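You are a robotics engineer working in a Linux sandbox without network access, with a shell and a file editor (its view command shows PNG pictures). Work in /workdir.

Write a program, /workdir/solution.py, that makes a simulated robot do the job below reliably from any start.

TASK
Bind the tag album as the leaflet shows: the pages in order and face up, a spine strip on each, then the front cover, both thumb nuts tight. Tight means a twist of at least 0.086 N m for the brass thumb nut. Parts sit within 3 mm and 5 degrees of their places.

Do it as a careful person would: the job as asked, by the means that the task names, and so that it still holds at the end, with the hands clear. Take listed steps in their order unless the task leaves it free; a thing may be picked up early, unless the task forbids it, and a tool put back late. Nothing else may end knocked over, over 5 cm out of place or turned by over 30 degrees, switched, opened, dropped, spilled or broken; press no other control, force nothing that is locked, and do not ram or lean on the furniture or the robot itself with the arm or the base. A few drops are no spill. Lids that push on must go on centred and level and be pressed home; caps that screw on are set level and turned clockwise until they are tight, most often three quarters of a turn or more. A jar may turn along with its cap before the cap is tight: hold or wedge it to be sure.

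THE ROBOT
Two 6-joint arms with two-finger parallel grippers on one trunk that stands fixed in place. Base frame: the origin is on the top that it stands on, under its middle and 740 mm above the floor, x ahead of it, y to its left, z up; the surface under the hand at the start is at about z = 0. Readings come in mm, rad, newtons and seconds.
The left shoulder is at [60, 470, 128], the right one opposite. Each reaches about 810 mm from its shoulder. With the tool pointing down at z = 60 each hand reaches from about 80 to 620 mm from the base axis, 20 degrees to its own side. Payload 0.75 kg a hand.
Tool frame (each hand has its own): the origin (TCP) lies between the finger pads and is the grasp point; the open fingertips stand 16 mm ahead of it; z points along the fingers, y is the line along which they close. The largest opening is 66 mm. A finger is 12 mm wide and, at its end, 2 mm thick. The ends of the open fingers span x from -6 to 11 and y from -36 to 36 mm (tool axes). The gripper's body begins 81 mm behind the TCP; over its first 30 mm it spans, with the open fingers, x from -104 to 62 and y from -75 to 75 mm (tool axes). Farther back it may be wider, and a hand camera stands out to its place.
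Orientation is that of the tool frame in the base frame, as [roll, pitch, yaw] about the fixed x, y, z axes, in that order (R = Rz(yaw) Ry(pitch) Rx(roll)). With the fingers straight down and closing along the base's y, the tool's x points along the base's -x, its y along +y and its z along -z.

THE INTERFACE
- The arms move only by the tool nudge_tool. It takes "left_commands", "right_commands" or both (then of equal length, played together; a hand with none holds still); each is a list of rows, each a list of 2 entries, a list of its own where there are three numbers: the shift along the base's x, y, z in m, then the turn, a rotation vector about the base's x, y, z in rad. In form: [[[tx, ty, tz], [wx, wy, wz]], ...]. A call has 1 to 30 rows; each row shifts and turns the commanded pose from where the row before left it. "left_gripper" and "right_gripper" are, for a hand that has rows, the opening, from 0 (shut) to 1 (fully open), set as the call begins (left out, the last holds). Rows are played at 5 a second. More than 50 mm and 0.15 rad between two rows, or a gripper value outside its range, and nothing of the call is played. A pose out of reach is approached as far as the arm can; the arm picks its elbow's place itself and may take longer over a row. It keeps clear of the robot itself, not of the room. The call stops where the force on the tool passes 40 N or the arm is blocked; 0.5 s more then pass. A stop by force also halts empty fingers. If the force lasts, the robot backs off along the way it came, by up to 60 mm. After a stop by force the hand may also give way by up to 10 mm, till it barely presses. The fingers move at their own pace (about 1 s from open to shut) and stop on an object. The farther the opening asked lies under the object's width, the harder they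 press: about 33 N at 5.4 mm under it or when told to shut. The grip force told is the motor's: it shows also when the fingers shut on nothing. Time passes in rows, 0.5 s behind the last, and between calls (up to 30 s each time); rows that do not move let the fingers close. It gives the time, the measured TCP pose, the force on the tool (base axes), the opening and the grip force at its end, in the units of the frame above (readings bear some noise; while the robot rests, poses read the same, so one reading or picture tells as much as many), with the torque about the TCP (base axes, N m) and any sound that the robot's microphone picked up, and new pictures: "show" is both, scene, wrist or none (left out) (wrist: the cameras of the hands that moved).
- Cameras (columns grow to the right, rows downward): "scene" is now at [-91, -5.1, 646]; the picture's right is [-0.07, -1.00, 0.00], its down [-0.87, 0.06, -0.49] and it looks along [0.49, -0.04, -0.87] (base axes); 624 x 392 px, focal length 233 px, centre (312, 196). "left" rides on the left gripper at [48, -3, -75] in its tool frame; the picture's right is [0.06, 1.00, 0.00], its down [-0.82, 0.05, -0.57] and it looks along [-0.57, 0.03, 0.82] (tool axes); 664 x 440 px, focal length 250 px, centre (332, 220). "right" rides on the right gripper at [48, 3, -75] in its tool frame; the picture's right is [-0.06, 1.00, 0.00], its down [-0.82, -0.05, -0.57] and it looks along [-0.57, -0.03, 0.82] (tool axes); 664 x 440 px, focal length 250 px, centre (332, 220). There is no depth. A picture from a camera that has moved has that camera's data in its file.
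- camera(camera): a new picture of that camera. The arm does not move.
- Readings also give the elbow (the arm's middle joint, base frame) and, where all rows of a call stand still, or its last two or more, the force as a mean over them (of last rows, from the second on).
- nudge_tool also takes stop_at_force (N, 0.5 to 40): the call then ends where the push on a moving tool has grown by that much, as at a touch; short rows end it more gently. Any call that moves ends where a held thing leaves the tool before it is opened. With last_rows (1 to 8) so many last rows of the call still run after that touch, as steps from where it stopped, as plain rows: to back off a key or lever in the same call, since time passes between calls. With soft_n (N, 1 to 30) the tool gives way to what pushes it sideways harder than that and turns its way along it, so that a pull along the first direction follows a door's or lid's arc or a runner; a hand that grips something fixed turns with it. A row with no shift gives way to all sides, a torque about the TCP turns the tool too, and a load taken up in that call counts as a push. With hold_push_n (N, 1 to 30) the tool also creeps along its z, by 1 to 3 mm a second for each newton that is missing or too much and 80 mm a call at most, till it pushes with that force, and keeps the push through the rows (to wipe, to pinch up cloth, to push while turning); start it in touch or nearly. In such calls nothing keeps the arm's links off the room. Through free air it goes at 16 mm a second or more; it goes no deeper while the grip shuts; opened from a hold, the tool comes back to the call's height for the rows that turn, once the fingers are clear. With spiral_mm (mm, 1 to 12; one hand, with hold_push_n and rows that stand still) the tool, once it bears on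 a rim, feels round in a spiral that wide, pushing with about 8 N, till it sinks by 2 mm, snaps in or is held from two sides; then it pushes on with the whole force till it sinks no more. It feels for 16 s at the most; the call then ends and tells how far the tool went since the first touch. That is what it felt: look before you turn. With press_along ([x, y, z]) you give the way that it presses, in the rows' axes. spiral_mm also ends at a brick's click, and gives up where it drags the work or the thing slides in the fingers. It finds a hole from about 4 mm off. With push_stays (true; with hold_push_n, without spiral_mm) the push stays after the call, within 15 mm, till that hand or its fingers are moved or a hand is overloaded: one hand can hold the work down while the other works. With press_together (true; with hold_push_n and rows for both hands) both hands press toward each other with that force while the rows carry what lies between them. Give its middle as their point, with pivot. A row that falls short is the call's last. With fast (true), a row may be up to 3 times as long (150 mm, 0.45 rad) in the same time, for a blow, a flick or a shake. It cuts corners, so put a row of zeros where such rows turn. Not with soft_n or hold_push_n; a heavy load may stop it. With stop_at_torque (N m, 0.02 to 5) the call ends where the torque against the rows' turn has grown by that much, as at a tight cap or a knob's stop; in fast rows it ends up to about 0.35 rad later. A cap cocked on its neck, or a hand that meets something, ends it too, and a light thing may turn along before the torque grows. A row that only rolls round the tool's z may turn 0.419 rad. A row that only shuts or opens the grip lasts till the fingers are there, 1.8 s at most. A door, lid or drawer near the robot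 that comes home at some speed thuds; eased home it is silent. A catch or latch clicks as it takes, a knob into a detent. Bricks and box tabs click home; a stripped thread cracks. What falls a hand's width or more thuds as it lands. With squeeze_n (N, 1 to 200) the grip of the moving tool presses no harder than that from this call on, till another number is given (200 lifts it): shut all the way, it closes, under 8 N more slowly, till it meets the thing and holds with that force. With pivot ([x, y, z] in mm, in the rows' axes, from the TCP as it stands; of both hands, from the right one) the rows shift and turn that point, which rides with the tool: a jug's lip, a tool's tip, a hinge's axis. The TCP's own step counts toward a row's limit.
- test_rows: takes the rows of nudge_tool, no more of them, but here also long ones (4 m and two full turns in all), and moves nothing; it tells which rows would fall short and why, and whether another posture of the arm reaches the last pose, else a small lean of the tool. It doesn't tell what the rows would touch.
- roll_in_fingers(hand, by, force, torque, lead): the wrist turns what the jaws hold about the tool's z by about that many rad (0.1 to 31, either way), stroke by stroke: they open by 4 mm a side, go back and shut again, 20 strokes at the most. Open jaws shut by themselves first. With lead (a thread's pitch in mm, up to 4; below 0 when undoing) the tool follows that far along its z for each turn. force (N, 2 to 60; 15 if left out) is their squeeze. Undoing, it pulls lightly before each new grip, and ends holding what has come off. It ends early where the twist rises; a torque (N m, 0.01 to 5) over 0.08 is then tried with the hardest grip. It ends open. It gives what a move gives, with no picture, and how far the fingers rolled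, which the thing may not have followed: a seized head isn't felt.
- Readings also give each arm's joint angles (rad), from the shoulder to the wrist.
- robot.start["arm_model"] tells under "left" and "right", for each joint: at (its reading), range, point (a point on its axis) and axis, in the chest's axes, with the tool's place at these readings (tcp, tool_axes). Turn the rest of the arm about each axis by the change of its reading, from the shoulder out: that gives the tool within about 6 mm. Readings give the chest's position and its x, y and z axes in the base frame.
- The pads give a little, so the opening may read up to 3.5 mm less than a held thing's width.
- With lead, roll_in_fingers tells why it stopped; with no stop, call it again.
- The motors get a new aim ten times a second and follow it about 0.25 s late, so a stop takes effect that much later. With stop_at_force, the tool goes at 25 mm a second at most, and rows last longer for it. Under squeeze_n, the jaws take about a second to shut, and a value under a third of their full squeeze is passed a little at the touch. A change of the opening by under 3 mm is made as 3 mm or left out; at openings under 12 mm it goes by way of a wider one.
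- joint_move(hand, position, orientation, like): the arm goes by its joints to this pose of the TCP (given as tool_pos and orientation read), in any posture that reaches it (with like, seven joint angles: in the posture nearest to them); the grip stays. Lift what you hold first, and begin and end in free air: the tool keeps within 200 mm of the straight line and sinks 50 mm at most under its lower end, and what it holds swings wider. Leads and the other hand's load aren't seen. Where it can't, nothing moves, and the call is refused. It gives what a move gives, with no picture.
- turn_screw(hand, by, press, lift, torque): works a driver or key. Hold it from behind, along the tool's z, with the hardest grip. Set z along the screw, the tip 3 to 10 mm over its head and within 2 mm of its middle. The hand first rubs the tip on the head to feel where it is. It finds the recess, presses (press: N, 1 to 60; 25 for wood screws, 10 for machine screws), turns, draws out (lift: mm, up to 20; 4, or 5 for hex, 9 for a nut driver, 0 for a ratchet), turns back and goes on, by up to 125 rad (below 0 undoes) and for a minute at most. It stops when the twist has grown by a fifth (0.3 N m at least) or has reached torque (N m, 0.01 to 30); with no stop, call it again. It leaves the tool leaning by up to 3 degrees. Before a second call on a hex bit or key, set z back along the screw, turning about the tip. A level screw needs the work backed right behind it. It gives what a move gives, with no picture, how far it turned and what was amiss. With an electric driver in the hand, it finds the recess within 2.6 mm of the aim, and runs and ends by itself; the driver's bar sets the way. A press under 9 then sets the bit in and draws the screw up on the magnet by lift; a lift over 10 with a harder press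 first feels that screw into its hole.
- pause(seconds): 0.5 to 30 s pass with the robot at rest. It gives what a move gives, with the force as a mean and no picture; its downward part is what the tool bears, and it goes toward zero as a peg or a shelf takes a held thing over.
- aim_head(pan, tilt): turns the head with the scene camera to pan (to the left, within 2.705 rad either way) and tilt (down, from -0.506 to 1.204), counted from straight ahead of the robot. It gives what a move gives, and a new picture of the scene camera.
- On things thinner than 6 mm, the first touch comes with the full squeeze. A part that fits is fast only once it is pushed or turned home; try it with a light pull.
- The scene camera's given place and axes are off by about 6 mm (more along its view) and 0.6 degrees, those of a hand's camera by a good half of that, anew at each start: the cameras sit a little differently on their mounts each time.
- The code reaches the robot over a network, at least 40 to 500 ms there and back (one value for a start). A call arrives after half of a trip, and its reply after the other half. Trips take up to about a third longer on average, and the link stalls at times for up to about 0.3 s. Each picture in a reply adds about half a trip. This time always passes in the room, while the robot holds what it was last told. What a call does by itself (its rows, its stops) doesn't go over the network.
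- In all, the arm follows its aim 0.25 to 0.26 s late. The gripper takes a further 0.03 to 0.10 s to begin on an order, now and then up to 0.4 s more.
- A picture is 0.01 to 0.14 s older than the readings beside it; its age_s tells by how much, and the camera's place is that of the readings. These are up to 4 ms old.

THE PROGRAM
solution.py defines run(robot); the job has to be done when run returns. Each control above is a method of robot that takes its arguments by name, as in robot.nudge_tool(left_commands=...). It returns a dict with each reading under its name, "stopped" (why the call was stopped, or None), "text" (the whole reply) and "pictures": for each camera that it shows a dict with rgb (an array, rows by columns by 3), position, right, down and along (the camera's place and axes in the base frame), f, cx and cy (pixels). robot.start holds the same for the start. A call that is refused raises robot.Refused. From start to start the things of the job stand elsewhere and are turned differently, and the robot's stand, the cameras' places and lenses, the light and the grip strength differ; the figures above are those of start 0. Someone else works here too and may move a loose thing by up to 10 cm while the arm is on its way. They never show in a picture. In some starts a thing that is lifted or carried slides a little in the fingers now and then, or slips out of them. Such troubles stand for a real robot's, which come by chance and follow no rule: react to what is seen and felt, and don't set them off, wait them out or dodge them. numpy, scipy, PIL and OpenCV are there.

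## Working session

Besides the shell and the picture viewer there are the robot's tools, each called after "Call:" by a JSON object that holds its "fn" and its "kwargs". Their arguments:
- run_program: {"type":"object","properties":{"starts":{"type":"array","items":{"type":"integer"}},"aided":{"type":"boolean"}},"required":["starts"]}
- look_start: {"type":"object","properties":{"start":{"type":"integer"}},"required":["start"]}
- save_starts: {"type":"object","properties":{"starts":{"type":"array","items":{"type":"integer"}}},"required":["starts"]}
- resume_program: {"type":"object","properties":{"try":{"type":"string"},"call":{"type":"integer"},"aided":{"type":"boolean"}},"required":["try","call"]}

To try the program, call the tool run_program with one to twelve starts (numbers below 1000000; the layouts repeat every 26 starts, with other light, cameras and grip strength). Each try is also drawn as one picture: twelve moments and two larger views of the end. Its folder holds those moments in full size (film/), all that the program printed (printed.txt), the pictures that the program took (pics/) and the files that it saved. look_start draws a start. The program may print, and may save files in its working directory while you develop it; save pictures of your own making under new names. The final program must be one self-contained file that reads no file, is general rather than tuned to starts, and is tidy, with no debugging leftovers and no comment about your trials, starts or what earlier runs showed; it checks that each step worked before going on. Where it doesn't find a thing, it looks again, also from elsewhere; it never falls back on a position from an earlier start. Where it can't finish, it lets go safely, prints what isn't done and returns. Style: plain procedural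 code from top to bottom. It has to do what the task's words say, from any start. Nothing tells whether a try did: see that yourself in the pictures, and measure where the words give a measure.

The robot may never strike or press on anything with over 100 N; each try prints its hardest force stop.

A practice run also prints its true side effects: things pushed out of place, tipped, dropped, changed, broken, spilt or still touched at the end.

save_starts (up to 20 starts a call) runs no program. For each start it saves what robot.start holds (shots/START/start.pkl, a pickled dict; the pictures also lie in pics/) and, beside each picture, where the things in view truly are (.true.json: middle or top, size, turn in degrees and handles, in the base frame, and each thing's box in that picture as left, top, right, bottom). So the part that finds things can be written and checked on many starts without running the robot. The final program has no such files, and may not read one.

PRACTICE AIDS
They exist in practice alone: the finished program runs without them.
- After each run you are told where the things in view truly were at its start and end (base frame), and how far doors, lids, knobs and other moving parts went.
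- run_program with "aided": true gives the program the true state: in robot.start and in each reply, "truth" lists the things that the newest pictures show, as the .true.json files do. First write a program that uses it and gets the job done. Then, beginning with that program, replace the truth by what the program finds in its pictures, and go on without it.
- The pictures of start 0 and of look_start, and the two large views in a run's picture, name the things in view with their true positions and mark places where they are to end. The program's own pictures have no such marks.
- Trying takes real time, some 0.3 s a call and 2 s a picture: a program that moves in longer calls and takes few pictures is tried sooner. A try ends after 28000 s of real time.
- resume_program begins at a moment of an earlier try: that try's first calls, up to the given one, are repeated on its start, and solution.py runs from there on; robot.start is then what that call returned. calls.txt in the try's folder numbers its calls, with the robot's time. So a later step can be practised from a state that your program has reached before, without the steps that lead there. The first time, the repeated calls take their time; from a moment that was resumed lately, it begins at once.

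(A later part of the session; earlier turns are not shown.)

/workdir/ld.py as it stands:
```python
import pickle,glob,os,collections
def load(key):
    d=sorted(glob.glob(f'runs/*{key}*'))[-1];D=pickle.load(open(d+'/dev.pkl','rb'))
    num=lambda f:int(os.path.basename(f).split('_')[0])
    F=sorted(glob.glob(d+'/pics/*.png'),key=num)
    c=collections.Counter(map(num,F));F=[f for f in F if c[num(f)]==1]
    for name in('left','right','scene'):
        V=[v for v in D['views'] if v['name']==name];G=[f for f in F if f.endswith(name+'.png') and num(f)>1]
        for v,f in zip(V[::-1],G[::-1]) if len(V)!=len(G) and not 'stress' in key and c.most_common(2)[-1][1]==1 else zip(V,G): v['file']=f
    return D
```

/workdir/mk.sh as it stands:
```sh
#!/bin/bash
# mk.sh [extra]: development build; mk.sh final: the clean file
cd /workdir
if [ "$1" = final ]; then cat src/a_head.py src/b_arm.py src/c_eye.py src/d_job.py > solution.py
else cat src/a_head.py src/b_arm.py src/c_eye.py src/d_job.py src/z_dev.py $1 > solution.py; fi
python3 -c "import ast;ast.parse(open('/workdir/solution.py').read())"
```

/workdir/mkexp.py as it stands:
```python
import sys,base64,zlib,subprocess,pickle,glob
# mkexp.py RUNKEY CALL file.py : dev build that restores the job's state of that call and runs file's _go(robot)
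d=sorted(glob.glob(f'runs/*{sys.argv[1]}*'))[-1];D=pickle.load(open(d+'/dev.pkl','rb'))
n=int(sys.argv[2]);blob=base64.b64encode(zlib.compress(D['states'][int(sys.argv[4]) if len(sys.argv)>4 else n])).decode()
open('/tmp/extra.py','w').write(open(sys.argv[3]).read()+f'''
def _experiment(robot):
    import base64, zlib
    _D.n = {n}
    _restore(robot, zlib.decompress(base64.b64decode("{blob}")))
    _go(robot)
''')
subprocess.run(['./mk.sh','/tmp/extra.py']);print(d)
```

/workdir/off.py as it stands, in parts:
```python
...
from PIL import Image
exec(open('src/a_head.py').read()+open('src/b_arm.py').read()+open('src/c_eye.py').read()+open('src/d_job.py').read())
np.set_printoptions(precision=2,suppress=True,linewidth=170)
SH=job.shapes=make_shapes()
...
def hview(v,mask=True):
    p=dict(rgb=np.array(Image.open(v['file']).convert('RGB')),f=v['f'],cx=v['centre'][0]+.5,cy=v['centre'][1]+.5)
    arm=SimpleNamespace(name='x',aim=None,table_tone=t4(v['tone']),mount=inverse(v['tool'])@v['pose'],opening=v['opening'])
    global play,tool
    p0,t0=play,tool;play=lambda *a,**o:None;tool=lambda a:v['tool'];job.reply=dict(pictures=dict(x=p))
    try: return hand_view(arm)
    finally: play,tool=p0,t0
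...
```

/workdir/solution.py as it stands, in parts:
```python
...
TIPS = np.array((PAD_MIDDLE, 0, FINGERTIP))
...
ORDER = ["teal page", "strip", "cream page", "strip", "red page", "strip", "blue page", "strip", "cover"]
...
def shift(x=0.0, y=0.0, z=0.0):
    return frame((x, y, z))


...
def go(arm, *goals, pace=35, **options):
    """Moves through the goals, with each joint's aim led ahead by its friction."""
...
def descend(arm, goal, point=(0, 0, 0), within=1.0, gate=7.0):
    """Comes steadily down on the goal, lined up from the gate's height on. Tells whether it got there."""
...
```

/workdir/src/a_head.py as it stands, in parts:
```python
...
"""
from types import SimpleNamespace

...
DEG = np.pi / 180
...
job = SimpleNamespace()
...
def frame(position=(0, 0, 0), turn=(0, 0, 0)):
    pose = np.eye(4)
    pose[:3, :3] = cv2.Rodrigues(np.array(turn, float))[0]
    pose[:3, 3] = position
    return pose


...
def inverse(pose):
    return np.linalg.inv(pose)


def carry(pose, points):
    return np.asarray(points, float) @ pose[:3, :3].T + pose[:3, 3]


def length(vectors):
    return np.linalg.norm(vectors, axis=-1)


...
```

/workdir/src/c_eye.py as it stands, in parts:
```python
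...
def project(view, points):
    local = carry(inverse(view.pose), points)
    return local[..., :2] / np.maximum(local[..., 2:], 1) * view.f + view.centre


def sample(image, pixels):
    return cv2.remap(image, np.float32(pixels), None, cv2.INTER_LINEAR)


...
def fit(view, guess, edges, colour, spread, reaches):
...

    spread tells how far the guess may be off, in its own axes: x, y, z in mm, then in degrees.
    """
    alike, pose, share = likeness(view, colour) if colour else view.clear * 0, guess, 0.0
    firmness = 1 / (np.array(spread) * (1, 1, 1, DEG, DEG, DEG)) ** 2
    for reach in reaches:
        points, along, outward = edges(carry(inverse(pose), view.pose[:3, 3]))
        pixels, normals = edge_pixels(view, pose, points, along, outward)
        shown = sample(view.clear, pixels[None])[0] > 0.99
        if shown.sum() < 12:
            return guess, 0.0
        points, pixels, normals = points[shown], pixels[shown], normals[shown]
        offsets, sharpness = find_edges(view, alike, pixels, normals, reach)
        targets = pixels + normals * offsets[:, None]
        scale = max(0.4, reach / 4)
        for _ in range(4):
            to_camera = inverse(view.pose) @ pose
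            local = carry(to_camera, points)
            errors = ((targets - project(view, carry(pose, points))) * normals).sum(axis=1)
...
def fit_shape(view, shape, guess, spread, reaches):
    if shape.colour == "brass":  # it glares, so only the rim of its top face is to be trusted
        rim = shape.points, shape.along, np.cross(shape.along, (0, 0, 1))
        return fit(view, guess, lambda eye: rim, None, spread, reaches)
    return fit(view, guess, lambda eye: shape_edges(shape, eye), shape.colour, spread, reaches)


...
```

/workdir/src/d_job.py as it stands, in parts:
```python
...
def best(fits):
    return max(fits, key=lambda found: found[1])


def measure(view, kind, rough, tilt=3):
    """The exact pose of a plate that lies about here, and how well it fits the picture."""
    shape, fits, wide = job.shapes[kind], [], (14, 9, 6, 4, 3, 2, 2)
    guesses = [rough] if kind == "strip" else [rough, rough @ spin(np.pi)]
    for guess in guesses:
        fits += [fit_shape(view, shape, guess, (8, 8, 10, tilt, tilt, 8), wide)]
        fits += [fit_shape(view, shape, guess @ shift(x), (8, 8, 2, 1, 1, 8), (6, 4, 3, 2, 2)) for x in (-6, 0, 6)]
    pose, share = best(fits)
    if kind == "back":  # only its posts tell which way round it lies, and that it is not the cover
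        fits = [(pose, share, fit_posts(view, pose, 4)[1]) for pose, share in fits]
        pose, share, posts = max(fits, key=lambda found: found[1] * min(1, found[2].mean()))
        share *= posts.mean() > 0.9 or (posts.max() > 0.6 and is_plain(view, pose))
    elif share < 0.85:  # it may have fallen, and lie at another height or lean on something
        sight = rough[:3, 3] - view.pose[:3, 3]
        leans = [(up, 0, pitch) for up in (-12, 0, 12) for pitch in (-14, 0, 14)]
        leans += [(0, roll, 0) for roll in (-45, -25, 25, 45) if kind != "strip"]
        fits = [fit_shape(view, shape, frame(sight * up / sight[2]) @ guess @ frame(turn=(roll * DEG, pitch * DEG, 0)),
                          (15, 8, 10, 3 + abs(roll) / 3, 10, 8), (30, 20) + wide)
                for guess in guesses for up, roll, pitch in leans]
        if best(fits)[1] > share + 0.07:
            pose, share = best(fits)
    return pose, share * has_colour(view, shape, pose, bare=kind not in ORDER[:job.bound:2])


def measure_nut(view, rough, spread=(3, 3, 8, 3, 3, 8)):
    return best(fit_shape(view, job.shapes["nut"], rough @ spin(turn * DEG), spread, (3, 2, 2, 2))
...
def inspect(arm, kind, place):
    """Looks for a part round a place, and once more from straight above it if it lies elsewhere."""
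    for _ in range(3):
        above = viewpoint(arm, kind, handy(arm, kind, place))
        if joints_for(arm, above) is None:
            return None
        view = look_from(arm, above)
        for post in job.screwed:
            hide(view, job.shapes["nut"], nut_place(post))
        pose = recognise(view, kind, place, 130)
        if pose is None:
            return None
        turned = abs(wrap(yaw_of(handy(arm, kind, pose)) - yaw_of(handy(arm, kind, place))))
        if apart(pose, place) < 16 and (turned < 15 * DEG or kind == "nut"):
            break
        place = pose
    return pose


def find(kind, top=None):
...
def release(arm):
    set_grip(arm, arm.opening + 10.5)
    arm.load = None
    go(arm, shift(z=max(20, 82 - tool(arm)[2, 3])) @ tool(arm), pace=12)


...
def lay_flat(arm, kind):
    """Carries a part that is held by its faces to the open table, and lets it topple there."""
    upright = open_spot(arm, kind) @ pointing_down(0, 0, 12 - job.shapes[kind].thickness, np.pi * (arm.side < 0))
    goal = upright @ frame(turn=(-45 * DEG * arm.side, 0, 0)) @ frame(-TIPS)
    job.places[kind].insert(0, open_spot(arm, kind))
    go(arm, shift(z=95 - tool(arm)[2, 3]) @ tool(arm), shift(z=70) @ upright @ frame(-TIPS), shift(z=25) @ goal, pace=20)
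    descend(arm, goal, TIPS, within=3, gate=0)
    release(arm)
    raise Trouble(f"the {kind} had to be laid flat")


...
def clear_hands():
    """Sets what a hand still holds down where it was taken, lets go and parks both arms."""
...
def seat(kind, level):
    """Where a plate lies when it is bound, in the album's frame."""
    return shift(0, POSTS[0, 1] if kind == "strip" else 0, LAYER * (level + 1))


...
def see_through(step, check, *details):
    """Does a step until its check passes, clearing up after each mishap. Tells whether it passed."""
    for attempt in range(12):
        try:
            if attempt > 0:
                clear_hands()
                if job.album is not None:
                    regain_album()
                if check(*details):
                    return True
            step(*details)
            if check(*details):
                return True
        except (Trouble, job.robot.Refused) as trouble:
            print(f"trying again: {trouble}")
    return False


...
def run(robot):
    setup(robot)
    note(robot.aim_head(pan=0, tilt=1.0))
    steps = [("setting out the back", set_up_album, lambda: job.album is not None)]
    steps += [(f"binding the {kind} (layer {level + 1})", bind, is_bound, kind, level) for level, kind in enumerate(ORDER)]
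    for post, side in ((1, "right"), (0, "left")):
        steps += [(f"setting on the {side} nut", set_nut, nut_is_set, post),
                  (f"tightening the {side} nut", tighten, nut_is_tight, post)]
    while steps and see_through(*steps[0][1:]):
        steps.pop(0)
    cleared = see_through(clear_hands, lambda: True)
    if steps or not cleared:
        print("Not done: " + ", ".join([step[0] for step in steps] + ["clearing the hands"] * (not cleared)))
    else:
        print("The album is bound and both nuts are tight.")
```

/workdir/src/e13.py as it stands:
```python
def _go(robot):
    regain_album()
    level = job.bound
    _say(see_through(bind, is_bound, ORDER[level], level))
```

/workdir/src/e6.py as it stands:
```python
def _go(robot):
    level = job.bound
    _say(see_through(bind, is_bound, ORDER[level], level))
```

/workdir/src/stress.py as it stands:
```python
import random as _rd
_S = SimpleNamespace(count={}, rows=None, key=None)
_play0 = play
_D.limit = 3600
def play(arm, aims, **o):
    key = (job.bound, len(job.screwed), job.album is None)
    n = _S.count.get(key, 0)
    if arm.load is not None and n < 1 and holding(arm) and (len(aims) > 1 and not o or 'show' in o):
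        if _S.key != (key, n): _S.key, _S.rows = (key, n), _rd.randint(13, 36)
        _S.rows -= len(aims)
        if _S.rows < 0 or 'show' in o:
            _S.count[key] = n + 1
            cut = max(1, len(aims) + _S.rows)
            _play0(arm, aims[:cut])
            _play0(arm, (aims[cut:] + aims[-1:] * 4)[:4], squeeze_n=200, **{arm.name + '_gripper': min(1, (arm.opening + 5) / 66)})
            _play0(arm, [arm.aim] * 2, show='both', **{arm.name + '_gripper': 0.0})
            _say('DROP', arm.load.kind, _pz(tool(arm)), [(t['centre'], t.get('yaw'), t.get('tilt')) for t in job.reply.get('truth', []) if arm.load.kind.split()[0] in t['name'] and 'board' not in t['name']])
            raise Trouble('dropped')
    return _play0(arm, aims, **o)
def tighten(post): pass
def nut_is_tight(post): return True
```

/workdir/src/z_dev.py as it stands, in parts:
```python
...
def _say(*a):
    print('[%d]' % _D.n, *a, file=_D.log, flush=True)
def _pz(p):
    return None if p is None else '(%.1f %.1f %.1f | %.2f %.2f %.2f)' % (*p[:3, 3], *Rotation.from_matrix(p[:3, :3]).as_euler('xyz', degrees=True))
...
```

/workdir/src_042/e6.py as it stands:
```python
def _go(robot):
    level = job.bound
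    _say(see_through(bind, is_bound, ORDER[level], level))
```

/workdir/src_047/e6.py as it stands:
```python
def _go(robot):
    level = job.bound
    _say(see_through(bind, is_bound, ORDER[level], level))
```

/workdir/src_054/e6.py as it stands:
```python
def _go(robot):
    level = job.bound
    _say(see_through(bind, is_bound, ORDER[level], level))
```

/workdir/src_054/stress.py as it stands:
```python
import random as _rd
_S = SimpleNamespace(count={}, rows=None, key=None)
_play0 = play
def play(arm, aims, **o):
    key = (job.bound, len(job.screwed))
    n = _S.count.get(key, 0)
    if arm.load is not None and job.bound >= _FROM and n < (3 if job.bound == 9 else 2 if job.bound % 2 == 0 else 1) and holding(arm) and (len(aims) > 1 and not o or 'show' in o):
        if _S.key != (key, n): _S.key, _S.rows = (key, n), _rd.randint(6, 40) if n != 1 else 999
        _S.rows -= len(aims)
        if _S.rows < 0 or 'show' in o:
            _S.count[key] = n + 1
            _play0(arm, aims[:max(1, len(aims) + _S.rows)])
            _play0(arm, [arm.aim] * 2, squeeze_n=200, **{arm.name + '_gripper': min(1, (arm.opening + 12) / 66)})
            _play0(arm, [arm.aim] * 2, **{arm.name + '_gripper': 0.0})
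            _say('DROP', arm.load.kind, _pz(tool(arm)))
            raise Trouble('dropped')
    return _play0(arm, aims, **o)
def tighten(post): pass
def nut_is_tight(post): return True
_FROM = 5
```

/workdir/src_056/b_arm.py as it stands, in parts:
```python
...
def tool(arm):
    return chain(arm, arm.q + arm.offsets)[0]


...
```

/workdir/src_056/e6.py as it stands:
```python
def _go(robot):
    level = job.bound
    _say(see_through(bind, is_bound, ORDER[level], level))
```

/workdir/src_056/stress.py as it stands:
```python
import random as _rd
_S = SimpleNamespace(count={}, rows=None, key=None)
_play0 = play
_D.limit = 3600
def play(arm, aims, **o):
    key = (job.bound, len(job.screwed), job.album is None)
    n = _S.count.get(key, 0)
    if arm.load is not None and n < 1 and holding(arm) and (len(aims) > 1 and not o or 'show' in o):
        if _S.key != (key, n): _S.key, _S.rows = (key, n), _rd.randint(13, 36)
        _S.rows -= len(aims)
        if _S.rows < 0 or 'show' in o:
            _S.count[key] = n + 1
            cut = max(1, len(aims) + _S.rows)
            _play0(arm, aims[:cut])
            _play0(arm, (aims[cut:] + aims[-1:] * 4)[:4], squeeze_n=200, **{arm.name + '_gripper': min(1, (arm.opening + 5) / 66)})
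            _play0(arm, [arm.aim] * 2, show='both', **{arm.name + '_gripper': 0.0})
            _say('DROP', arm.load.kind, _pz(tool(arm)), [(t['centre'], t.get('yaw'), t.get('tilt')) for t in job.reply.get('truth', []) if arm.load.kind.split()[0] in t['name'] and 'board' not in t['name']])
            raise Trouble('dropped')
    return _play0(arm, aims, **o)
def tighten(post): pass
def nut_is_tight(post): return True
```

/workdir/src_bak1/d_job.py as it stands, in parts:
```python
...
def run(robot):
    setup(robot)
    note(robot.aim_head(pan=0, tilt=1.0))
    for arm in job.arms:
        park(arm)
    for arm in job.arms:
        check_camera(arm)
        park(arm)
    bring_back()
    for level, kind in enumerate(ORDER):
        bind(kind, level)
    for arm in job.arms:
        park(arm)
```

```bash
cd /workdir; grep -v "fit \|  nut \[" runs/058_start18/dev.txt | cut -c1-150 | head -30; python3 mkexp.py 056_start19 306 src/e13.py
```

```text
[774] == set_nut [0]
[780] survey nut [(125, -237), (287, 417), (227, 462), (200, 498), (377, 540), (374, 483)]
[829] survey nut on its rim [(122, -234), (281, 411), (221, 456), (197, 492), (374, 531), (191, 516)]
[840]   descend True z 31.0 [-1.4   0.32  0.07] [-0.17  0.33 -0.24] F [-1.2, 1.0, 1.9]
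[841]    opening 12.9
[847]   descend True z 23.3 [ 1.    0.04 -0.31] [ 0.23 -0.19 -0.01] F [0.3, 1.4, 2.6]
[849] lay_flat TROUBLE the nut had to be laid flat
[849] find TROUBLE the nut had to be laid flat
[849] set_nut TROUBLE the nut had to be laid flat
[853] == regain_album []
[858] CHECK (0,) False (145.0 3.3 9.0 | 0.00 0.00 -89.87)
[858] == set_nut [0]
[873]   descend True z 18.0 [ 0.56 -0.99  0.92] [-0.03  0.26 -0.22] F [-0.2, -0.3, 2.5]
[874]    opening 23.8
[878]   descend True z 72.1 [-0.32  1.9   1.13] [ 0.79 -0.01  0.52] F [-1.2, -7.4, -0.7]
[879]   held nut (3.2 -0.1 2.9 | 179.10 -0.82 0.18) opening 23.8 grip 15.9
[879]   posts [2.07 0.  ] [ 1.82 -0.82  0.  ] 0.00
[890]   descend True z 57.2 [ 0.45 -0.5   1.22] [-0.19 -0.26  0.01] F [0.8, 9.8, -1.6]
[894] CHECK (0,) True (144.5 1.7 9.0 | 0.00 0.00 -89.59)
[894] True
runs/056_start19
```

Call:
{"fn": "resume_program", "kwargs": {"try": "runs/056_start19", "call": 306, "aided": true}}

```text
start 19: the program ran to its end; ended at 609 s after 11 calls; force stops 0; side effects: none; picture: runs/059_start19/film.png
truly, at the start (base frame, mm): album back with two posts middle [305.0, -74.0, 23.0], turned -63.0 degrees; black spine strip middle [285.0, -403.0, 16.0], turned -96.0 degrees; teal tag page middle [389.0, 129.0, 17.0], turned -86.0 degrees; black spine strip middle [327.0, -407.0, 16.0], turned -96.0 degrees; cream tag page middle [294.0, 283.0, 17.0], turned -86.0 degrees; black spine strip middle [369.0, -411.0, 16.0], turned -96.0 degrees; red tag page middle [379.0, 289.0, 17.0], turned -86.0 degrees; black spine strip middle [411.0, -415.0, 16.0], turned -96.0 degrees; blue tag page middle [303.0, 124.0, 17.0], turned -86.0 degrees; album front cover middle [406.0, -254.0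, 16.0], turned -96.0 degrees; brass thumb nut middle [319.0, -213.0, 13.0], turned -96.0 degrees; brass thumb nut middle [301.0, -264.0, 13.0], turned 1.0 degrees; tag page board middle [341.0, 206.0, 7.0], turned -86.0 degrees; tag album leaflet middle [610.0, 44.0, 133.0], turned -100.0 degrees; album parts board middle [356.0, -329.0, 7.0], turned -96.0 degrees; napkin middle [300.0, -603.0, 20.0], its own corners [[291.0, -515.0, 1.0], [278.0, -585.0, 6.0], [290.0, -707.0, 1.0], [381.0, -543.0, 1.0]], 24% lying open
truly, at the end (base frame, mm): album back with two posts middle [155.0, 4.0, 23.0], turned -90.0 degrees; black spine strip middle [173.0, 4.0, 14.0], turned -90.0 degrees; teal tag page middle [155.0, 3.0, 12.0], turned -89.0 degrees; black spine strip middle [327.0, -407.0, 16.0], turned -96.0 degrees; cream tag page middle [182.0, 98.0, 28.0], turned -83.0 degrees; black spine strip middle [369.0, -411.0, 16.0], turned -96.0 degrees; red tag page middle [379.0, 289.0, 17.0], turned -86.0 degrees; black spine strip middle [411.0, -415.0, 16.0], turned -96.0 degrees; blue tag page middle [303.0, 124.0, 17.0], turned -86.0 degrees; album front cover middle [406.0, -254.0, 16.0], turned -96.0 degrees; brass thumb nut middle [319.0, -213.0, 13.0], turned -96.0 degrees; brass thumb nut middle [301.0, -264.0, 13.0], turned 1.0 degrees; tag page board middle [341.0, 206.0, 7.0], turned -86.0 degrees; napkin middle [300.0, -603.0, 20.0], its own corners [[291.0, -515.0, 1.0], [278.0, -585.0, 6.0], [290.0, -707.0, 1.0], [381.0, -543.0, 1.0]], 24% lying open; album parts board middle [356.0, -329.0, 7.0], turned -96.0 degrees; rumpled yellow t-shirt middle [290.0, 524.0, 28.0], its own corners (two of the hem, then the upper outer ends) [[227.0, 542.0, 2.0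], [256.0, 455.0, 2.0], [286.0, 428.0, 1.0], [246.0, 606.0, 1.0]], the middle of its top edge [389.0, 503.0, 2.0], 20% lying open
.0) /io/opencv/modules/imgproc/src/imgwarp.cpp:1703: error: (-215:Assertion failed) !_map1.empty() in function 'remap'
```

```bash
cd /workdir; cat runs/059_start19/dev.txt | cut -c1-170 | grep -v "^    " | tail -28
```

```text
[313]   measure cream page [(100.3 1.3 23.9 | 11.24 -25.53 90.35) 0.34]
[313]   measure cream page [(26.7 22.2 16.3 | -0.25 -0.40 174.93) 0.00]
[313]   measure cream page [(207.4 28.6 22.4 | 3.09 -46.44 -100.15) 0.38]
[315]   measure cream page [(421.5 301.0 6.2 | 46.49 -0.59 93.73) 0.94]
[317]   measure cream page [(424.5 302.2 -10.5 | 75.26 4.50 101.61) 0.44]
[317]   measure cream page [(292.5 332.7 -7.3 | -19.28 -0.02 -176.57) 0.67]
[317]   measure cream page [(405.5 170.2 18.8 | 0.46 8.36 -86.54) 0.57]
[317] Traceback (most recent call last):
  File "solution.py", line 1545, in run
  File "solution.py", line 1569, in _experiment
  File "solution.py", line 1563, in _go
  File "solution.py", line 1413, in see_through
  File "solution.py", line 1481, in g
  File "solution.py", line 1193, in bind
  File "solution.py", line 1063, in take
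  File "solution.py", line 1481, in g
  File "solution.py", line 857, in find
  File "solution.py", line 842, in inspect
  File "solution.py", line 743, in recognise
  File "solution.py", line 1481, in g
  File "solution.py", line 720, in measure
  File "solution.py", line 610, in fit_shape
  File "solution.py", line 1481, in g
  File "solution.py", line 583, in fit
  File "solution.py", line 444, in sample
cv2.error: OpenCV(4.12.0) /io/opencv/modules/imgproc/src/imgwarp.cpp:1703: error: (-215:Assertion failed) !_map1.empty() in function 'remap'
```

```bash
cd /workdir; python3 - <<'E'
s=open('src/c_eye.py').read()
old='''        shown = sample(view.clear, pixels[None])[0] > 0.99
        if shown.sum() < 12:
'''
new='''        shown = sample(view.clear, pixels[None])[0] > 0.99 if len(points) else []
        if sum(shown) < 12:
'''
assert old in s
s=s.replace(old,new);open('src/c_eye.py','w').write(s)
s=open('src/d_job.py').read()
old=s[s.index("        fits = [fit_shape(view, shape, frame(sight"):s.index("    return pose, share * has_colour")]
new='''        for guess, (up, roll, pitch) in product(guesses, leans):
            leaning = frame(sight * up / sight[2]) @ guess @ frame(turn=(roll * DEG, pitch * DEG, 0))
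            leaning, agrees = fit_shape(view, shape, leaning, (15, 8, 10, 3 + abs(roll) / 3, 10, 8), (30, 20) + wide)
            fits += [(leaning, agrees)] if carry(leaning, shape.points)[:, 2].min() > -5 else []
        if best(fits)[1] > share + 0.07:
            pose, share = best(fits)
'''
s=s.replace(old,new)
old='''            break
        place = pose
    return pose
'''
new='''            return pose
        place = pose
    return None
'''
assert old in s
s=s.replace(old,new)
open('src/d_job.py','w').write(s)
s=open('src/a_head.py').read()
s=s.replace('from types import','from itertools import product\nfrom types import');open('src/a_head.py','w').write(s)
E
sed -n 17,45p src/d_job.py; python3 mkexp.py 056_start19 306 src/e13.py
```

```text
def measure(view, kind, rough, tilt=3):
    """The exact pose of a plate that lies about here, and how well it fits the picture."""
    shape, fits, wide = job.shapes[kind], [], (14, 9, 6, 4, 3, 2, 2)
    guesses = [rough] if kind == "strip" else [rough, rough @ spin(np.pi)]
    for guess in guesses:
        fits += [fit_shape(view, shape, guess, (8, 8, 10, tilt, tilt, 8), wide)]
        fits += [fit_shape(view, shape, guess @ shift(x), (8, 8, 2, 1, 1, 8), (6, 4, 3, 2, 2)) for x in (-6, 0, 6)]
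    pose, share = best(fits)
    if kind == "back":  # only its posts tell which way round it lies, and that it is not the cover
        fits = [(pose, share, fit_posts(view, pose, 4)[1]) for pose, share in fits]
        pose, share, posts = max(fits, key=lambda found: found[1] * min(1, found[2].mean()))
        share *= posts.mean() > 0.9 or (posts.max() > 0.6 and is_plain(view, pose))
    elif share < 0.85:  # it may have fallen, and lie at another height or lean on something
        sight = rough[:3, 3] - view.pose[:3, 3]
        leans = [(up, 0, pitch) for up in (-12, 0, 12) for pitch in (-14, 0, 14)]
        leans += [(0, roll, 0) for roll in (-45, -25, 25, 45) if kind != "strip"]
        for guess, (up, roll, pitch) in product(guesses, leans):
            leaning = frame(sight * up / sight[2]) @ guess @ frame(turn=(roll * DEG, pitch * DEG, 0))
            leaning, agrees = fit_shape(view, shape, leaning, (15, 8, 10, 3 + abs(roll) / 3, 10, 8), (30, 20) + wide)
            fits += [(leaning, agrees)] if carry(leaning, shape.points)[:, 2].min() > -5 else []
        if best(fits)[1] > share + 0.07:
            pose, share = best(fits)
    return pose, share * has_colour(view, shape, pose, bare=kind not in ORDER[:job.bound:2])


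def measure_nut(view, rough, spread=(3, 3, 8, 3, 3, 8)):
    return best(fit_shape(view, job.shapes["nut"], rough @ spin(turn * DEG), spread, (3, 2, 2, 2))
                for turn in (-10, 0, 10))

runs/056_start19
```

Call:
{"fn": "resume_program", "kwargs": {"try": "runs/056_start19", "call": 306, "aided": true}}

```text
start 19: the program ran to its end; ended at 806 s after 90 calls; force stops 0; side effects: none; picture: runs/060_start19/film.png
truly, at the start (base frame, mm): album back with two posts middle [305.0, -74.0, 23.0], turned -63.0 degrees; black spine strip middle [285.0, -403.0, 16.0], turned -96.0 degrees; teal tag page middle [389.0, 129.0, 17.0], turned -86.0 degrees; black spine strip middle [327.0, -407.0, 16.0], turned -96.0 degrees; cream tag page middle [294.0, 283.0, 17.0], turned -86.0 degrees; black spine strip middle [369.0, -411.0, 16.0], turned -96.0 degrees; red tag page middle [379.0, 289.0, 17.0], turned -86.0 degrees; black spine strip middle [411.0, -415.0, 16.0], turned -96.0 degrees; blue tag page middle [303.0, 124.0, 17.0], turned -86.0 degrees; album front cover middle [406.0, -254.0, 16.0], turned -96.0 degrees; brass thumb nut middle [319.0, -213.0, 13.0], turned -96.0 degrees; brass thumb nut middle [301.0, -264.0, 13.0], turned 1.0 degrees; tag page board middle [341.0, 206.0, 7.0], turned -86.0 degrees; tag album leaflet middle [610.0, 44.0, 133.0], turned -100.0 degrees; album parts board middle [356.0, -329.0, 7.0], turned -96.0 degrees; napkin middle [300.0, -603.0, 20.0], its own corners [[291.0, -515.0, 1.0], [278.0, -585.0, 6.0], [290.0, -707.0, 1.0], [381.0, -543.0, 1.0]], 24% lying open
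truly, at the end (base frame, mm): album back with two posts middle [156.0, 4.0, 23.0], turned -90.0 degrees; teal tag page middle [157.0, 3.0, 12.0], turned -90.0 degrees; black spine strip middle [327.0, -407.0, 16.0], turned -96.0 degrees; cream tag page middle [157.0, 4.0, 18.0], turned -90.0 degrees; black spine strip middle [369.0, -411.0, 16.0], turned -96.0 degrees; red tag page middle [379.0, 289.0, 17.0], turned -86.0 degrees; black spine strip middle [411.0, -415.0, 16.0], turned -96.0 degrees; blue tag page middle [303.0, 124.0, 17.0], turned -86.0 degrees; album front cover middle [406.0, -254.0, 16.0], turned -96.0 degrees; brass thumb nut middle [319.0, -213.0, 13.0], turned -96.0 degrees; brass thumb nut middle [301.0, -264.0, 13.0], turned 1.0 degrees; napkin middle [300.0, -603.0, 20.0], its own corners [[291.0, -515.0, 1.0], [278.0, -585.0, 6.0], [290.0, -707.0, 1.0], [381.0, -543.0, 1.0]], 24% lying open; album parts board middle [356.0, -329.0, 7.0], turned -96.0 degrees; tag page board middle [341.0, 206.0, 7.0], turned -86.0 degrees; red ribbon reel middle [625.0, -500.0, 12.0], turned -90.0 degrees; tag album leaflet middle [610.0, 44.0, 133.0], turned -100.0 degrees
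```

```bash
cd /workdir; grep -v "fit \|measure.* 0\.[0-5][0-9]\]" runs/060_start19/dev.txt | cut -c1-150 | head -30; python3 mkexp.py 056_start20 203 src/e6.py
```

```text
[306] == regain_album []
[309]   posts [0.11 1.45] [-6.98  0.66  0.  ] -2.51
[311]   measure teal page [(155.9 2.3 12.1 | 0.27 -0.18 -89.50) 0.70]
[311] == bind [cream page 2]
[315]   measure cream page [(313.6 335.6 10.6 | -34.02 0.04 -176.55) 0.65]
[317] survey cream page [(197, 93), (242, 408), (362, 414), (400, 375), (182, 513), (400, 270)]
[323]   measure cream page [(334.5 349.3 22.0 | 10.59 -3.42 5.93) 0.76]
[329]   measure cream page [(308.0 346.0 24.2 | -1.71 -14.95 5.30) 0.75]
[334]   measure cream page [(281.3 81.3 17.5 | -0.41 0.24 93.39) 0.76]
[336]   measure cream page [(322.5 172.3 29.8 | -3.82 0.59 -177.61) 0.71]
[345]   measure cream page [(289.1 -385.1 29.4 | -0.64 1.54 -95.56) 0.68]
[353]   measure cream page [(481.3 -82.0 26.5 | -37.75 0.85 -99.44) 1.00]
[355]   measure cream page [(417.8 43.5 49.7 | -0.42 -15.66 -85.16) 0.95]
[357]   measure cream page [(419.6 95.4 63.4 | -68.09 -0.78 -86.92) 0.63]
[357]   measure cream page [(487.3 -56.1 35.4 | 54.57 -4.53 82.03) 0.90]
[361]   measure cream page [(182.7 97.5 27.9 | 0.07 -22.55 -83.24) 0.95]
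[363]   measure cream page [(182.8 97.6 28.0 | -0.04 -22.45 -83.20) 0.96]
[371]   descend True z 37.2 [-0.03 -0.13  1.05] [0.19 0.12 0.1 ] F [-0.6, -1.1, 2.3]
[372]    opening 53.3
[378]   descend True z 67.8 [ 0.69  0.18 -0.59] [-0.13 -0.17 -0.65] F [1.1, -1.5, 2.1]
[379]   held cream page (2.9 0.2 8.3 | -179.86 0.10 179.24) opening 53.3 grip 16.0
[379]   posts [1.59 1.24] [-0.19  0.26  0.  ] -0.29
[389]   descend True z 51.8 [-0.61 -0.11  0.66] [-0.25  0.25  0.19] F [-0.4, -1.0, 2.8]
[390]   held cream page (2.9 0.2 8.3 | 179.83 0.32 179.26) opening 53.3 grip 15.9
[392]   descend True z 31.0 [-0.55 -0.68  2.48] [ 0.03 -0.13  0.31] F [0.2, -2.0, 2.1]
[396]   posts [1.18 1.71] [-1.08  0.85  0.  ] -0.24
[396] CHECK ('cream page', 2) True (157.0 3.5 9.0 | 0.00 0.00 -90.03)
[396] True
runs/056_start20
```

Call:
{"fn": "resume_program", "kwargs": {"try": "runs/056_start20", "call": 203, "aided": true}}

```text
start 20: the program ran to its end; ended at 572 s after 88 calls; force stops 0; side effects: none; picture: runs/061_start20/film.png
truly, at the start (base frame, mm): album back with two posts middle [318.0, 28.0, 23.0], turned 37.0 degrees; black spine strip middle [271.0, -354.0, 16.0], turned -98.0 degrees; teal tag page middle [387.0, 195.0, 17.0], turned -91.0 degrees; black spine strip middle [312.0, -360.0, 16.0], turned -98.0 degrees; cream tag page middle [304.0, 356.0, 17.0], turned -91.0 degrees; black spine strip middle [354.0, -366.0, 16.0], turned -98.0 degrees; red tag page middle [390.0, 355.0, 17.0], turned -91.0 degrees; black spine strip middle [395.0, -372.0, 16.0], turned -98.0 degrees; blue tag page middle [301.0, 196.0, 17.0], turned -91.0 degrees; album front cover middle [398.0, -211.0, 16.0], turned -98.0 degrees; brass thumb nut middle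 [313.0, -166.0, 13.0], turned -98.0 degrees; brass thumb nut middle [297.0, -222.0, 13.0], turned 68.0 degrees; album parts board middle [344.0, -284.0, 7.0], turned -98.0 degrees; tag page board middle [345.0, 276.0, 7.0], turned -91.0 degrees; tag album leaflet middle [605.0, 93.0, 133.0], turned -81.0 degrees
truly, at the end (base frame, mm): album back with two posts middle [153.0, -1.0, 23.0], turned -96.0 degrees; black spine strip middle [170.0, -3.0, 14.0], turned -96.0 degrees; teal tag page middle [153.0, -1.0, 12.0], turned -96.0 degrees; black spine strip middle [312.0, -360.0, 16.0], turned -98.0 degrees; cream tag page middle [304.0, 356.0, 17.0], turned -91.0 degrees; black spine strip middle [354.0, -366.0, 16.0], turned -98.0 degrees; red tag page middle [390.0, 355.0, 17.0], turned -91.0 degrees; blue tag page middle [301.0, 196.0, 17.0], turned -91.0 degrees; album front cover middle [398.0, -211.0, 16.0], turned -98.0 degrees; brass thumb nut middle [297.0, -222.0, 13.0], turned 68.0 degrees; rumpled yellow t-shirt middle [290.0, 574.0, 28.0], its own corners (two of the hem, then the upper outer ends) [[227.0, 592.0, 2.0], [255.0, 505.0, 2.0], [286.0, 478.0, 1.0], [246.0, 656.0, 1.0]], the middle of its top edge [389.0, 553.0, 2.0], 20% lying open; tag page board middle [345.0, 276.0, 7.0], turned -91.0 degrees; album parts board middle [344.0, -284.0, 7.0], turned -98.0 degrees; pad of kraft card middle [645.0, 570.0, 9.0], turned -83.0 degrees; tag album leaflet middle [605.0, 93.0, 133.0], turned -81.0 degrees
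trying again: the strip is not between the fingers
trying again: the strip had to be laid better
```

```bash
cd /workdir; grep -v "fit \|measure.* 0\.[0-5][0-9]\]" runs/061_start20/dev.txt | cut -c1-150 | head -40; python3 sh.py 060_start19 334,336,345,353,355,357 0.7 3
```

```text
[203] == bind [strip 1]
[205]   measure strip [(166.6 -11.5 18.2 | 2.69 -0.03 83.87) 0.91]
[207]   measure strip [(166.2 -11.7 16.3 | 2.31 1.83 83.86) 0.90]
[217]   descend False z 27.3 [ 0.68  0.27 -3.12] [ 0.17 -0.16  0.29] F [-1.3, 7.0, 2.0]
[218]    opening 8.0
[218] pick TROUBLE the strip is not between the fingers
[218] bind TROUBLE the strip is not between the fingers
[222] == regain_album []
[224]   posts [1.24 1.3 ] [1.64 0.33 0.  ] -0.45
[226]   posts [1.43 1.37] [-0.13 -0.06  0.  ] 0.14
[226] CHECK ('strip', 1) False (163.2 1.8 9.0 | 0.00 0.00 -94.80)
[226] == bind [strip 1]
[230]   measure strip [(163.8 -16.0 16.8 | 0.33 -1.71 85.41) 0.78]
[242]   descend True z 34.3 [ 0.31 -0.3  -0.35] [-0.17  0.43 -0.22] F [-0.4, 0.3, 0.8]
[247] DRAGGED strip (163.8 -16.0 16.8 | 0.33 -1.71 85.41) to (136.8 -67.2 94.0 | -177.64 38.12 -94.64)
[247] bind TROUBLE the strip had to be laid better
[249] == regain_album []
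[251]   posts [1.55 1.28] [-1.8  -1.41  0.  ] -0.55
[253]   posts [1.61 1.35] [-0.05  0.    0.  ] 0.12
[253] CHECK ('strip', 1) False (162.0 3.8 9.0 | 0.00 0.00 -95.23)
[253] == bind [strip 1]
[257]   measure strip [(149.8 -11.3 18.4 | -0.25 0.21 91.80) 0.89]
[265]   descend True z 29.4 [ 0.26 -0.38  0.13] [-0.14  0.31 -0.34] F [0.2, 1.8, 2.1]
[266]    opening 15.0
[272]   descend True z 70.9 [ 0.07 -0.36  0.13] [-0.05  0.21 -0.53] F [-0.3, 1.1, 2.6]
[273]   held strip (3.3 -0.0 11.1 | -179.02 -0.30 -0.30) opening 15.0 grip 17.9
[273]   posts [0.95 0.49] [ 1.06 -3.85  0.  ] -0.14
[284]   descend True z 54.6 [ 0.34  1.2  -0.59] [ 0.43 -0.35  0.27] F [-0.1, -1.0, 0.5]
[285]   held strip (3.0 -0.0 11.2 | -179.60 0.06 -0.12) opening 15.0 grip 17.4
[287]   descend False z 29.2 [  1.63   3.03 -21.34] [ 1.05 -0.82  0.13] F [-1.9, -4.7, -0.2]
[291]   posts [1.59 1.72] [ 2.54 -0.8   0.  ] -0.72
[291] CHECK ('strip', 1) True (157.0 0.6 9.0 | 0.00 0.00 -96.09)
[291] True
```

View /workdir/pics/m.png

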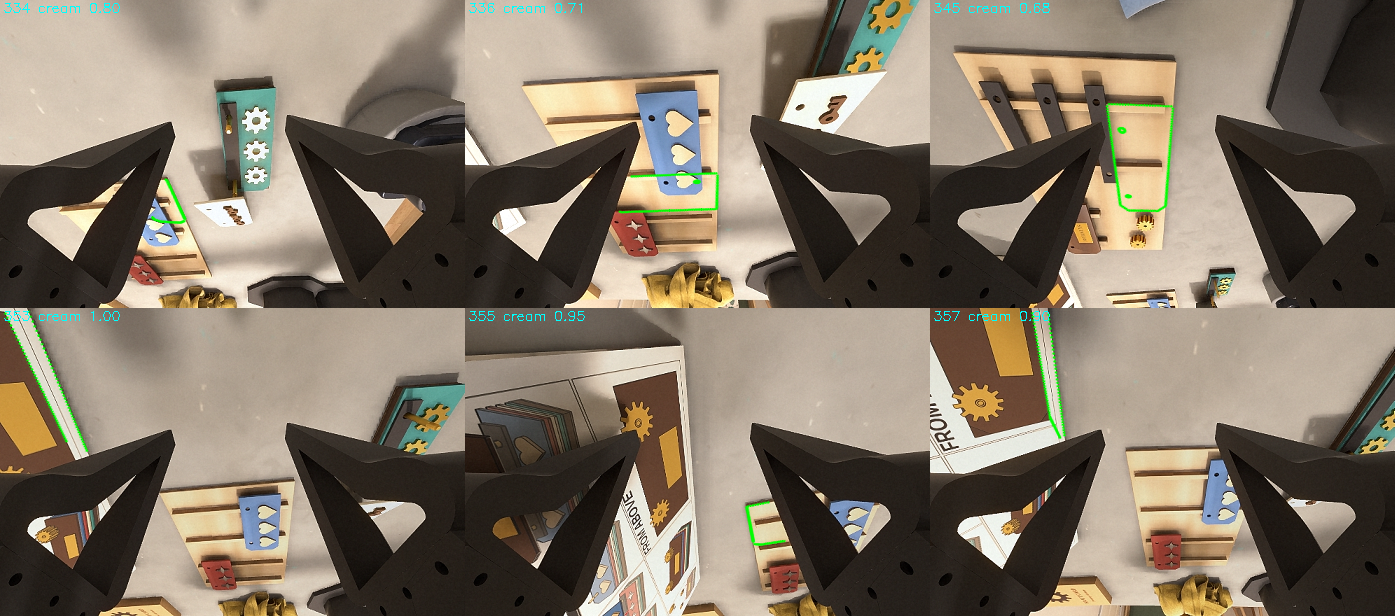

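```bash
cd /workdir; cat > /tmp/a.py <<'E'
exec(open('off.py').read())
import re
for key in sys.argv[1].split(','):
    D=load(key);d=sorted(glob.glob(f'runs/*{key}*'))[-1];out=[]
    for l in open(d+'/dev.txt'):
        m=re.match(r'\[(\d+)\]   measure (\D+) \[\((\S+) (\S+) (\S+) \| (\S+) (\S+) (\S+)\) (\S+)\]',l)
        if not m or float(m[9])<=.68: continue
        g=list(map(float,m.groups()[2:]));pose=frame(g[:3],Rotation.from_euler('xyz',g[3:6],degrees=True).as_rotvec())
        view=hview([v for v in D['views'] if v['n']==int(m[1])][0]);shape=SH[m[2]]
        eye=carry(inverse(pose),view.pose[:3,3])
        out.append((sample(view.clear,project(view,carry(pose,shape.points))[None]).mean(),eye[2]/length(eye),m[1],m[2][:5],g[-1]))
    print(key,len(out),'; '.join('%.2f %.2f [%s] %s %.2f'%o for o in out if o[0]<.8 or o[1]<.7))
E
python3 /tmp/a.py 060_start19,055_start24,055_start25,055_start109,055_start110,055_start113,055_start116,051_start19,051_start20,051_start21,051_start22,049_start15,049_start16,049_start17,049_start18 2>&1 | cut -c1-420
```

```text
060_start19 10 0.72 0.57 [323] cream 0.76; 0.42 0.68 [329] cream 0.75; 0.53 0.58 [334] cream 0.76; 0.72 0.70 [336] cream 0.71; 0.64 0.14 [353] cream 1.00; 0.62 0.28 [355] cream 0.95; 0.59 0.11 [357] cream 0.90; 0.63 0.96 [361] cream 0.95
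055_start24 29 
055_start25 29 
055_start109 28 
055_start110 30 0.44 0.92 [279] strip 0.77
055_start113 36 1.00 0.38 [212] cream 0.72
055_start116 31 
051_start19 29 
051_start20 28 
051_start21 29 
051_start22 29 
049_start15 30 
049_start16 35 0.53 0.69 [269] red p 0.80; 0.59 0.93 [299] red p 0.70; 0.79 0.93 [301] red p 0.98
049_start17 41 
049_start18 33 
```

```bash
cd /workdir; python3 - <<'E'
s=open('src/d_job.py').read()
s=s.replace('''            fits += [(leaning, agrees)] if carry(leaning, shape.points)[:, 2].min() > -5 else []
''','''            fits += [(leaning, agrees * is_likely(view, shape, leaning))]
''')
s=s.replace('''def measure(view''','''def is_likely(view, shape, pose):
    """Tells whether a plate in this pose lies above the table and turns its face to the camera."""
    eye = carry(inverse(pose), view.pose[:3, 3])
    return carry(pose, shape.points)[:, 2].min() > -5 and eye[2] > 0.45 * length(eye)


def measure(view''')
open('src/d_job.py','w').write(s)
E
cat > src/e14.py <<'E'
def _go(robot):
    arm = job.arms[0]
    arm.aim = arm.q
    _say(arm.opening, _pz(tool(arm)))
    job.places['strip'].insert(0, job.album @ seat('strip', 1))
    try: lay_flat(arm, 'strip')
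    except Trouble as t: _say(t)
    clear_hands()
    _say(see_through(bind, is_bound, 'strip', 1))
E
python3 mkexp.py 056_start20 229 src/e14.py 203
```

```text
runs/056_start20
```

Call:
{"fn": "resume_program", "kwargs": {"try": "runs/056_start20", "call": 229, "aided": true}}

```text
start 20: the program ran to its end; ended at 523 s after 54 calls; force stops 0; side effects: none; picture: runs/062_start20/film.png
truly, at the start (base frame, mm): album back with two posts middle [318.0, 28.0, 23.0], turned 37.0 degrees; black spine strip middle [271.0, -354.0, 16.0], turned -98.0 degrees; teal tag page middle [387.0, 195.0, 17.0], turned -91.0 degrees; black spine strip middle [312.0, -360.0, 16.0], turned -98.0 degrees; cream tag page middle [304.0, 356.0, 17.0], turned -91.0 degrees; black spine strip middle [354.0, -366.0, 16.0], turned -98.0 degrees; red tag page middle [390.0, 355.0, 17.0], turned -91.0 degrees; black spine strip middle [395.0, -372.0, 16.0], turned -98.0 degrees; blue tag page middle [301.0, 196.0, 17.0], turned -91.0 degrees; album front cover middle [398.0, -211.0, 16.0], turned -98.0 degrees; brass thumb nut middle [313.0, -166.0, 13.0], turned -98.0 degrees; brass thumb nut middle [297.0, -222.0, 13.0], turned 68.0 degrees; album parts board middle [344.0, -284.0, 7.0], turned -98.0 degrees; tag page board middle [345.0, 276.0, 7.0], turned -91.0 degrees; tag album leaflet middle [605.0, 93.0, 133.0], turned -81.0 degrees
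truly, at the end (base frame, mm): album back with two posts middle [160.0, -1.0, 23.0], turned -95.0 degrees; black spine strip middle [177.0, -2.0, 14.0], turned -95.0 degrees; teal tag page middle [161.0, -1.0, 12.0], turned -94.0 degrees; black spine strip middle [312.0, -360.0, 16.0], turned -98.0 degrees; cream tag page middle [304.0, 356.0, 17.0], turned -91.0 degrees; black spine strip middle [354.0, -366.0, 16.0], turned -98.0 degrees; red tag page middle [390.0, 355.0, 17.0], turned -91.0 degrees; black spine strip middle [395.0, -372.0, 16.0], turned -98.0 degrees; blue tag page middle [301.0, 196.0, 17.0], turned -91.0 degrees; album front cover middle [398.0, -211.0, 16.0], turned -98.0 degrees; brass thumb nut middle [313.0, -166.0, 13.0], turned -98.0 degrees; brass thumb nut middle [297.0, -222.0, 13.0], turned 68.0 degrees; napkin middle [300.0, -553.0, 20.0], its own corners [[291.0, -465.0, 1.0], [278.0, -535.0, 6.0], [290.0, -657.0, 1.0], [381.0, -493.0, 1.0]], 24% lying open; album parts board middle [344.0, -284.0, 7.0], turned -98.0 degrees; tag page board middle [345.0, 276.0, 7.0], turned -91.0 degrees; red ribbon reel middle [625.0, -450.0, 12.0], turned -90.0 degrees
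```

```bash
cd /workdir; python3 - <<'E'
s=open('src/d_job.py').read()
s=s.replace("except (Trouble, job.robot.Refused) as trouble:","except (Trouble, job.robot.Refused, cv2.error, np.linalg.LinAlgError) as trouble:")
old=s[s.index('    go(arm, shift(z=95 - tool(arm)[2, 3])'):s.index('    descend(arm, goal, TIPS, within=3, gate=0)\n    release(arm)\n    raise')]
s=s.replace(old,'''    lifted = shift(z=95 - tool(arm)[2, 3]) @ tool(arm)
    go(arm, lifted, shift(z=70) @ upright @ frame(-TIPS), shift(z=25) @ goal, pace=20)
''')
s=s.replace('''    steps += [(f"binding the {kind} (layer {level + 1})", bind, is_bound, kind, level) for level, kind in enumerate(ORDER)]
''','''    for level, kind in enumerate(ORDER):
        steps += [(f"binding the {kind} (layer {level + 1})", bind, is_bound, kind, level)]
''')
open('src/d_job.py','w').write(s)
E
./mk.sh final; awk 'length>120{print FILENAME": "FNR": "length}' solution.py; python3 -m pyflakes solution.py 2>&1 | head; wc solution.py; ./mk.sh src/stress.py
```

```text
python3.13: No module named pyflakes
 1452  8803 66070 solution.py
```

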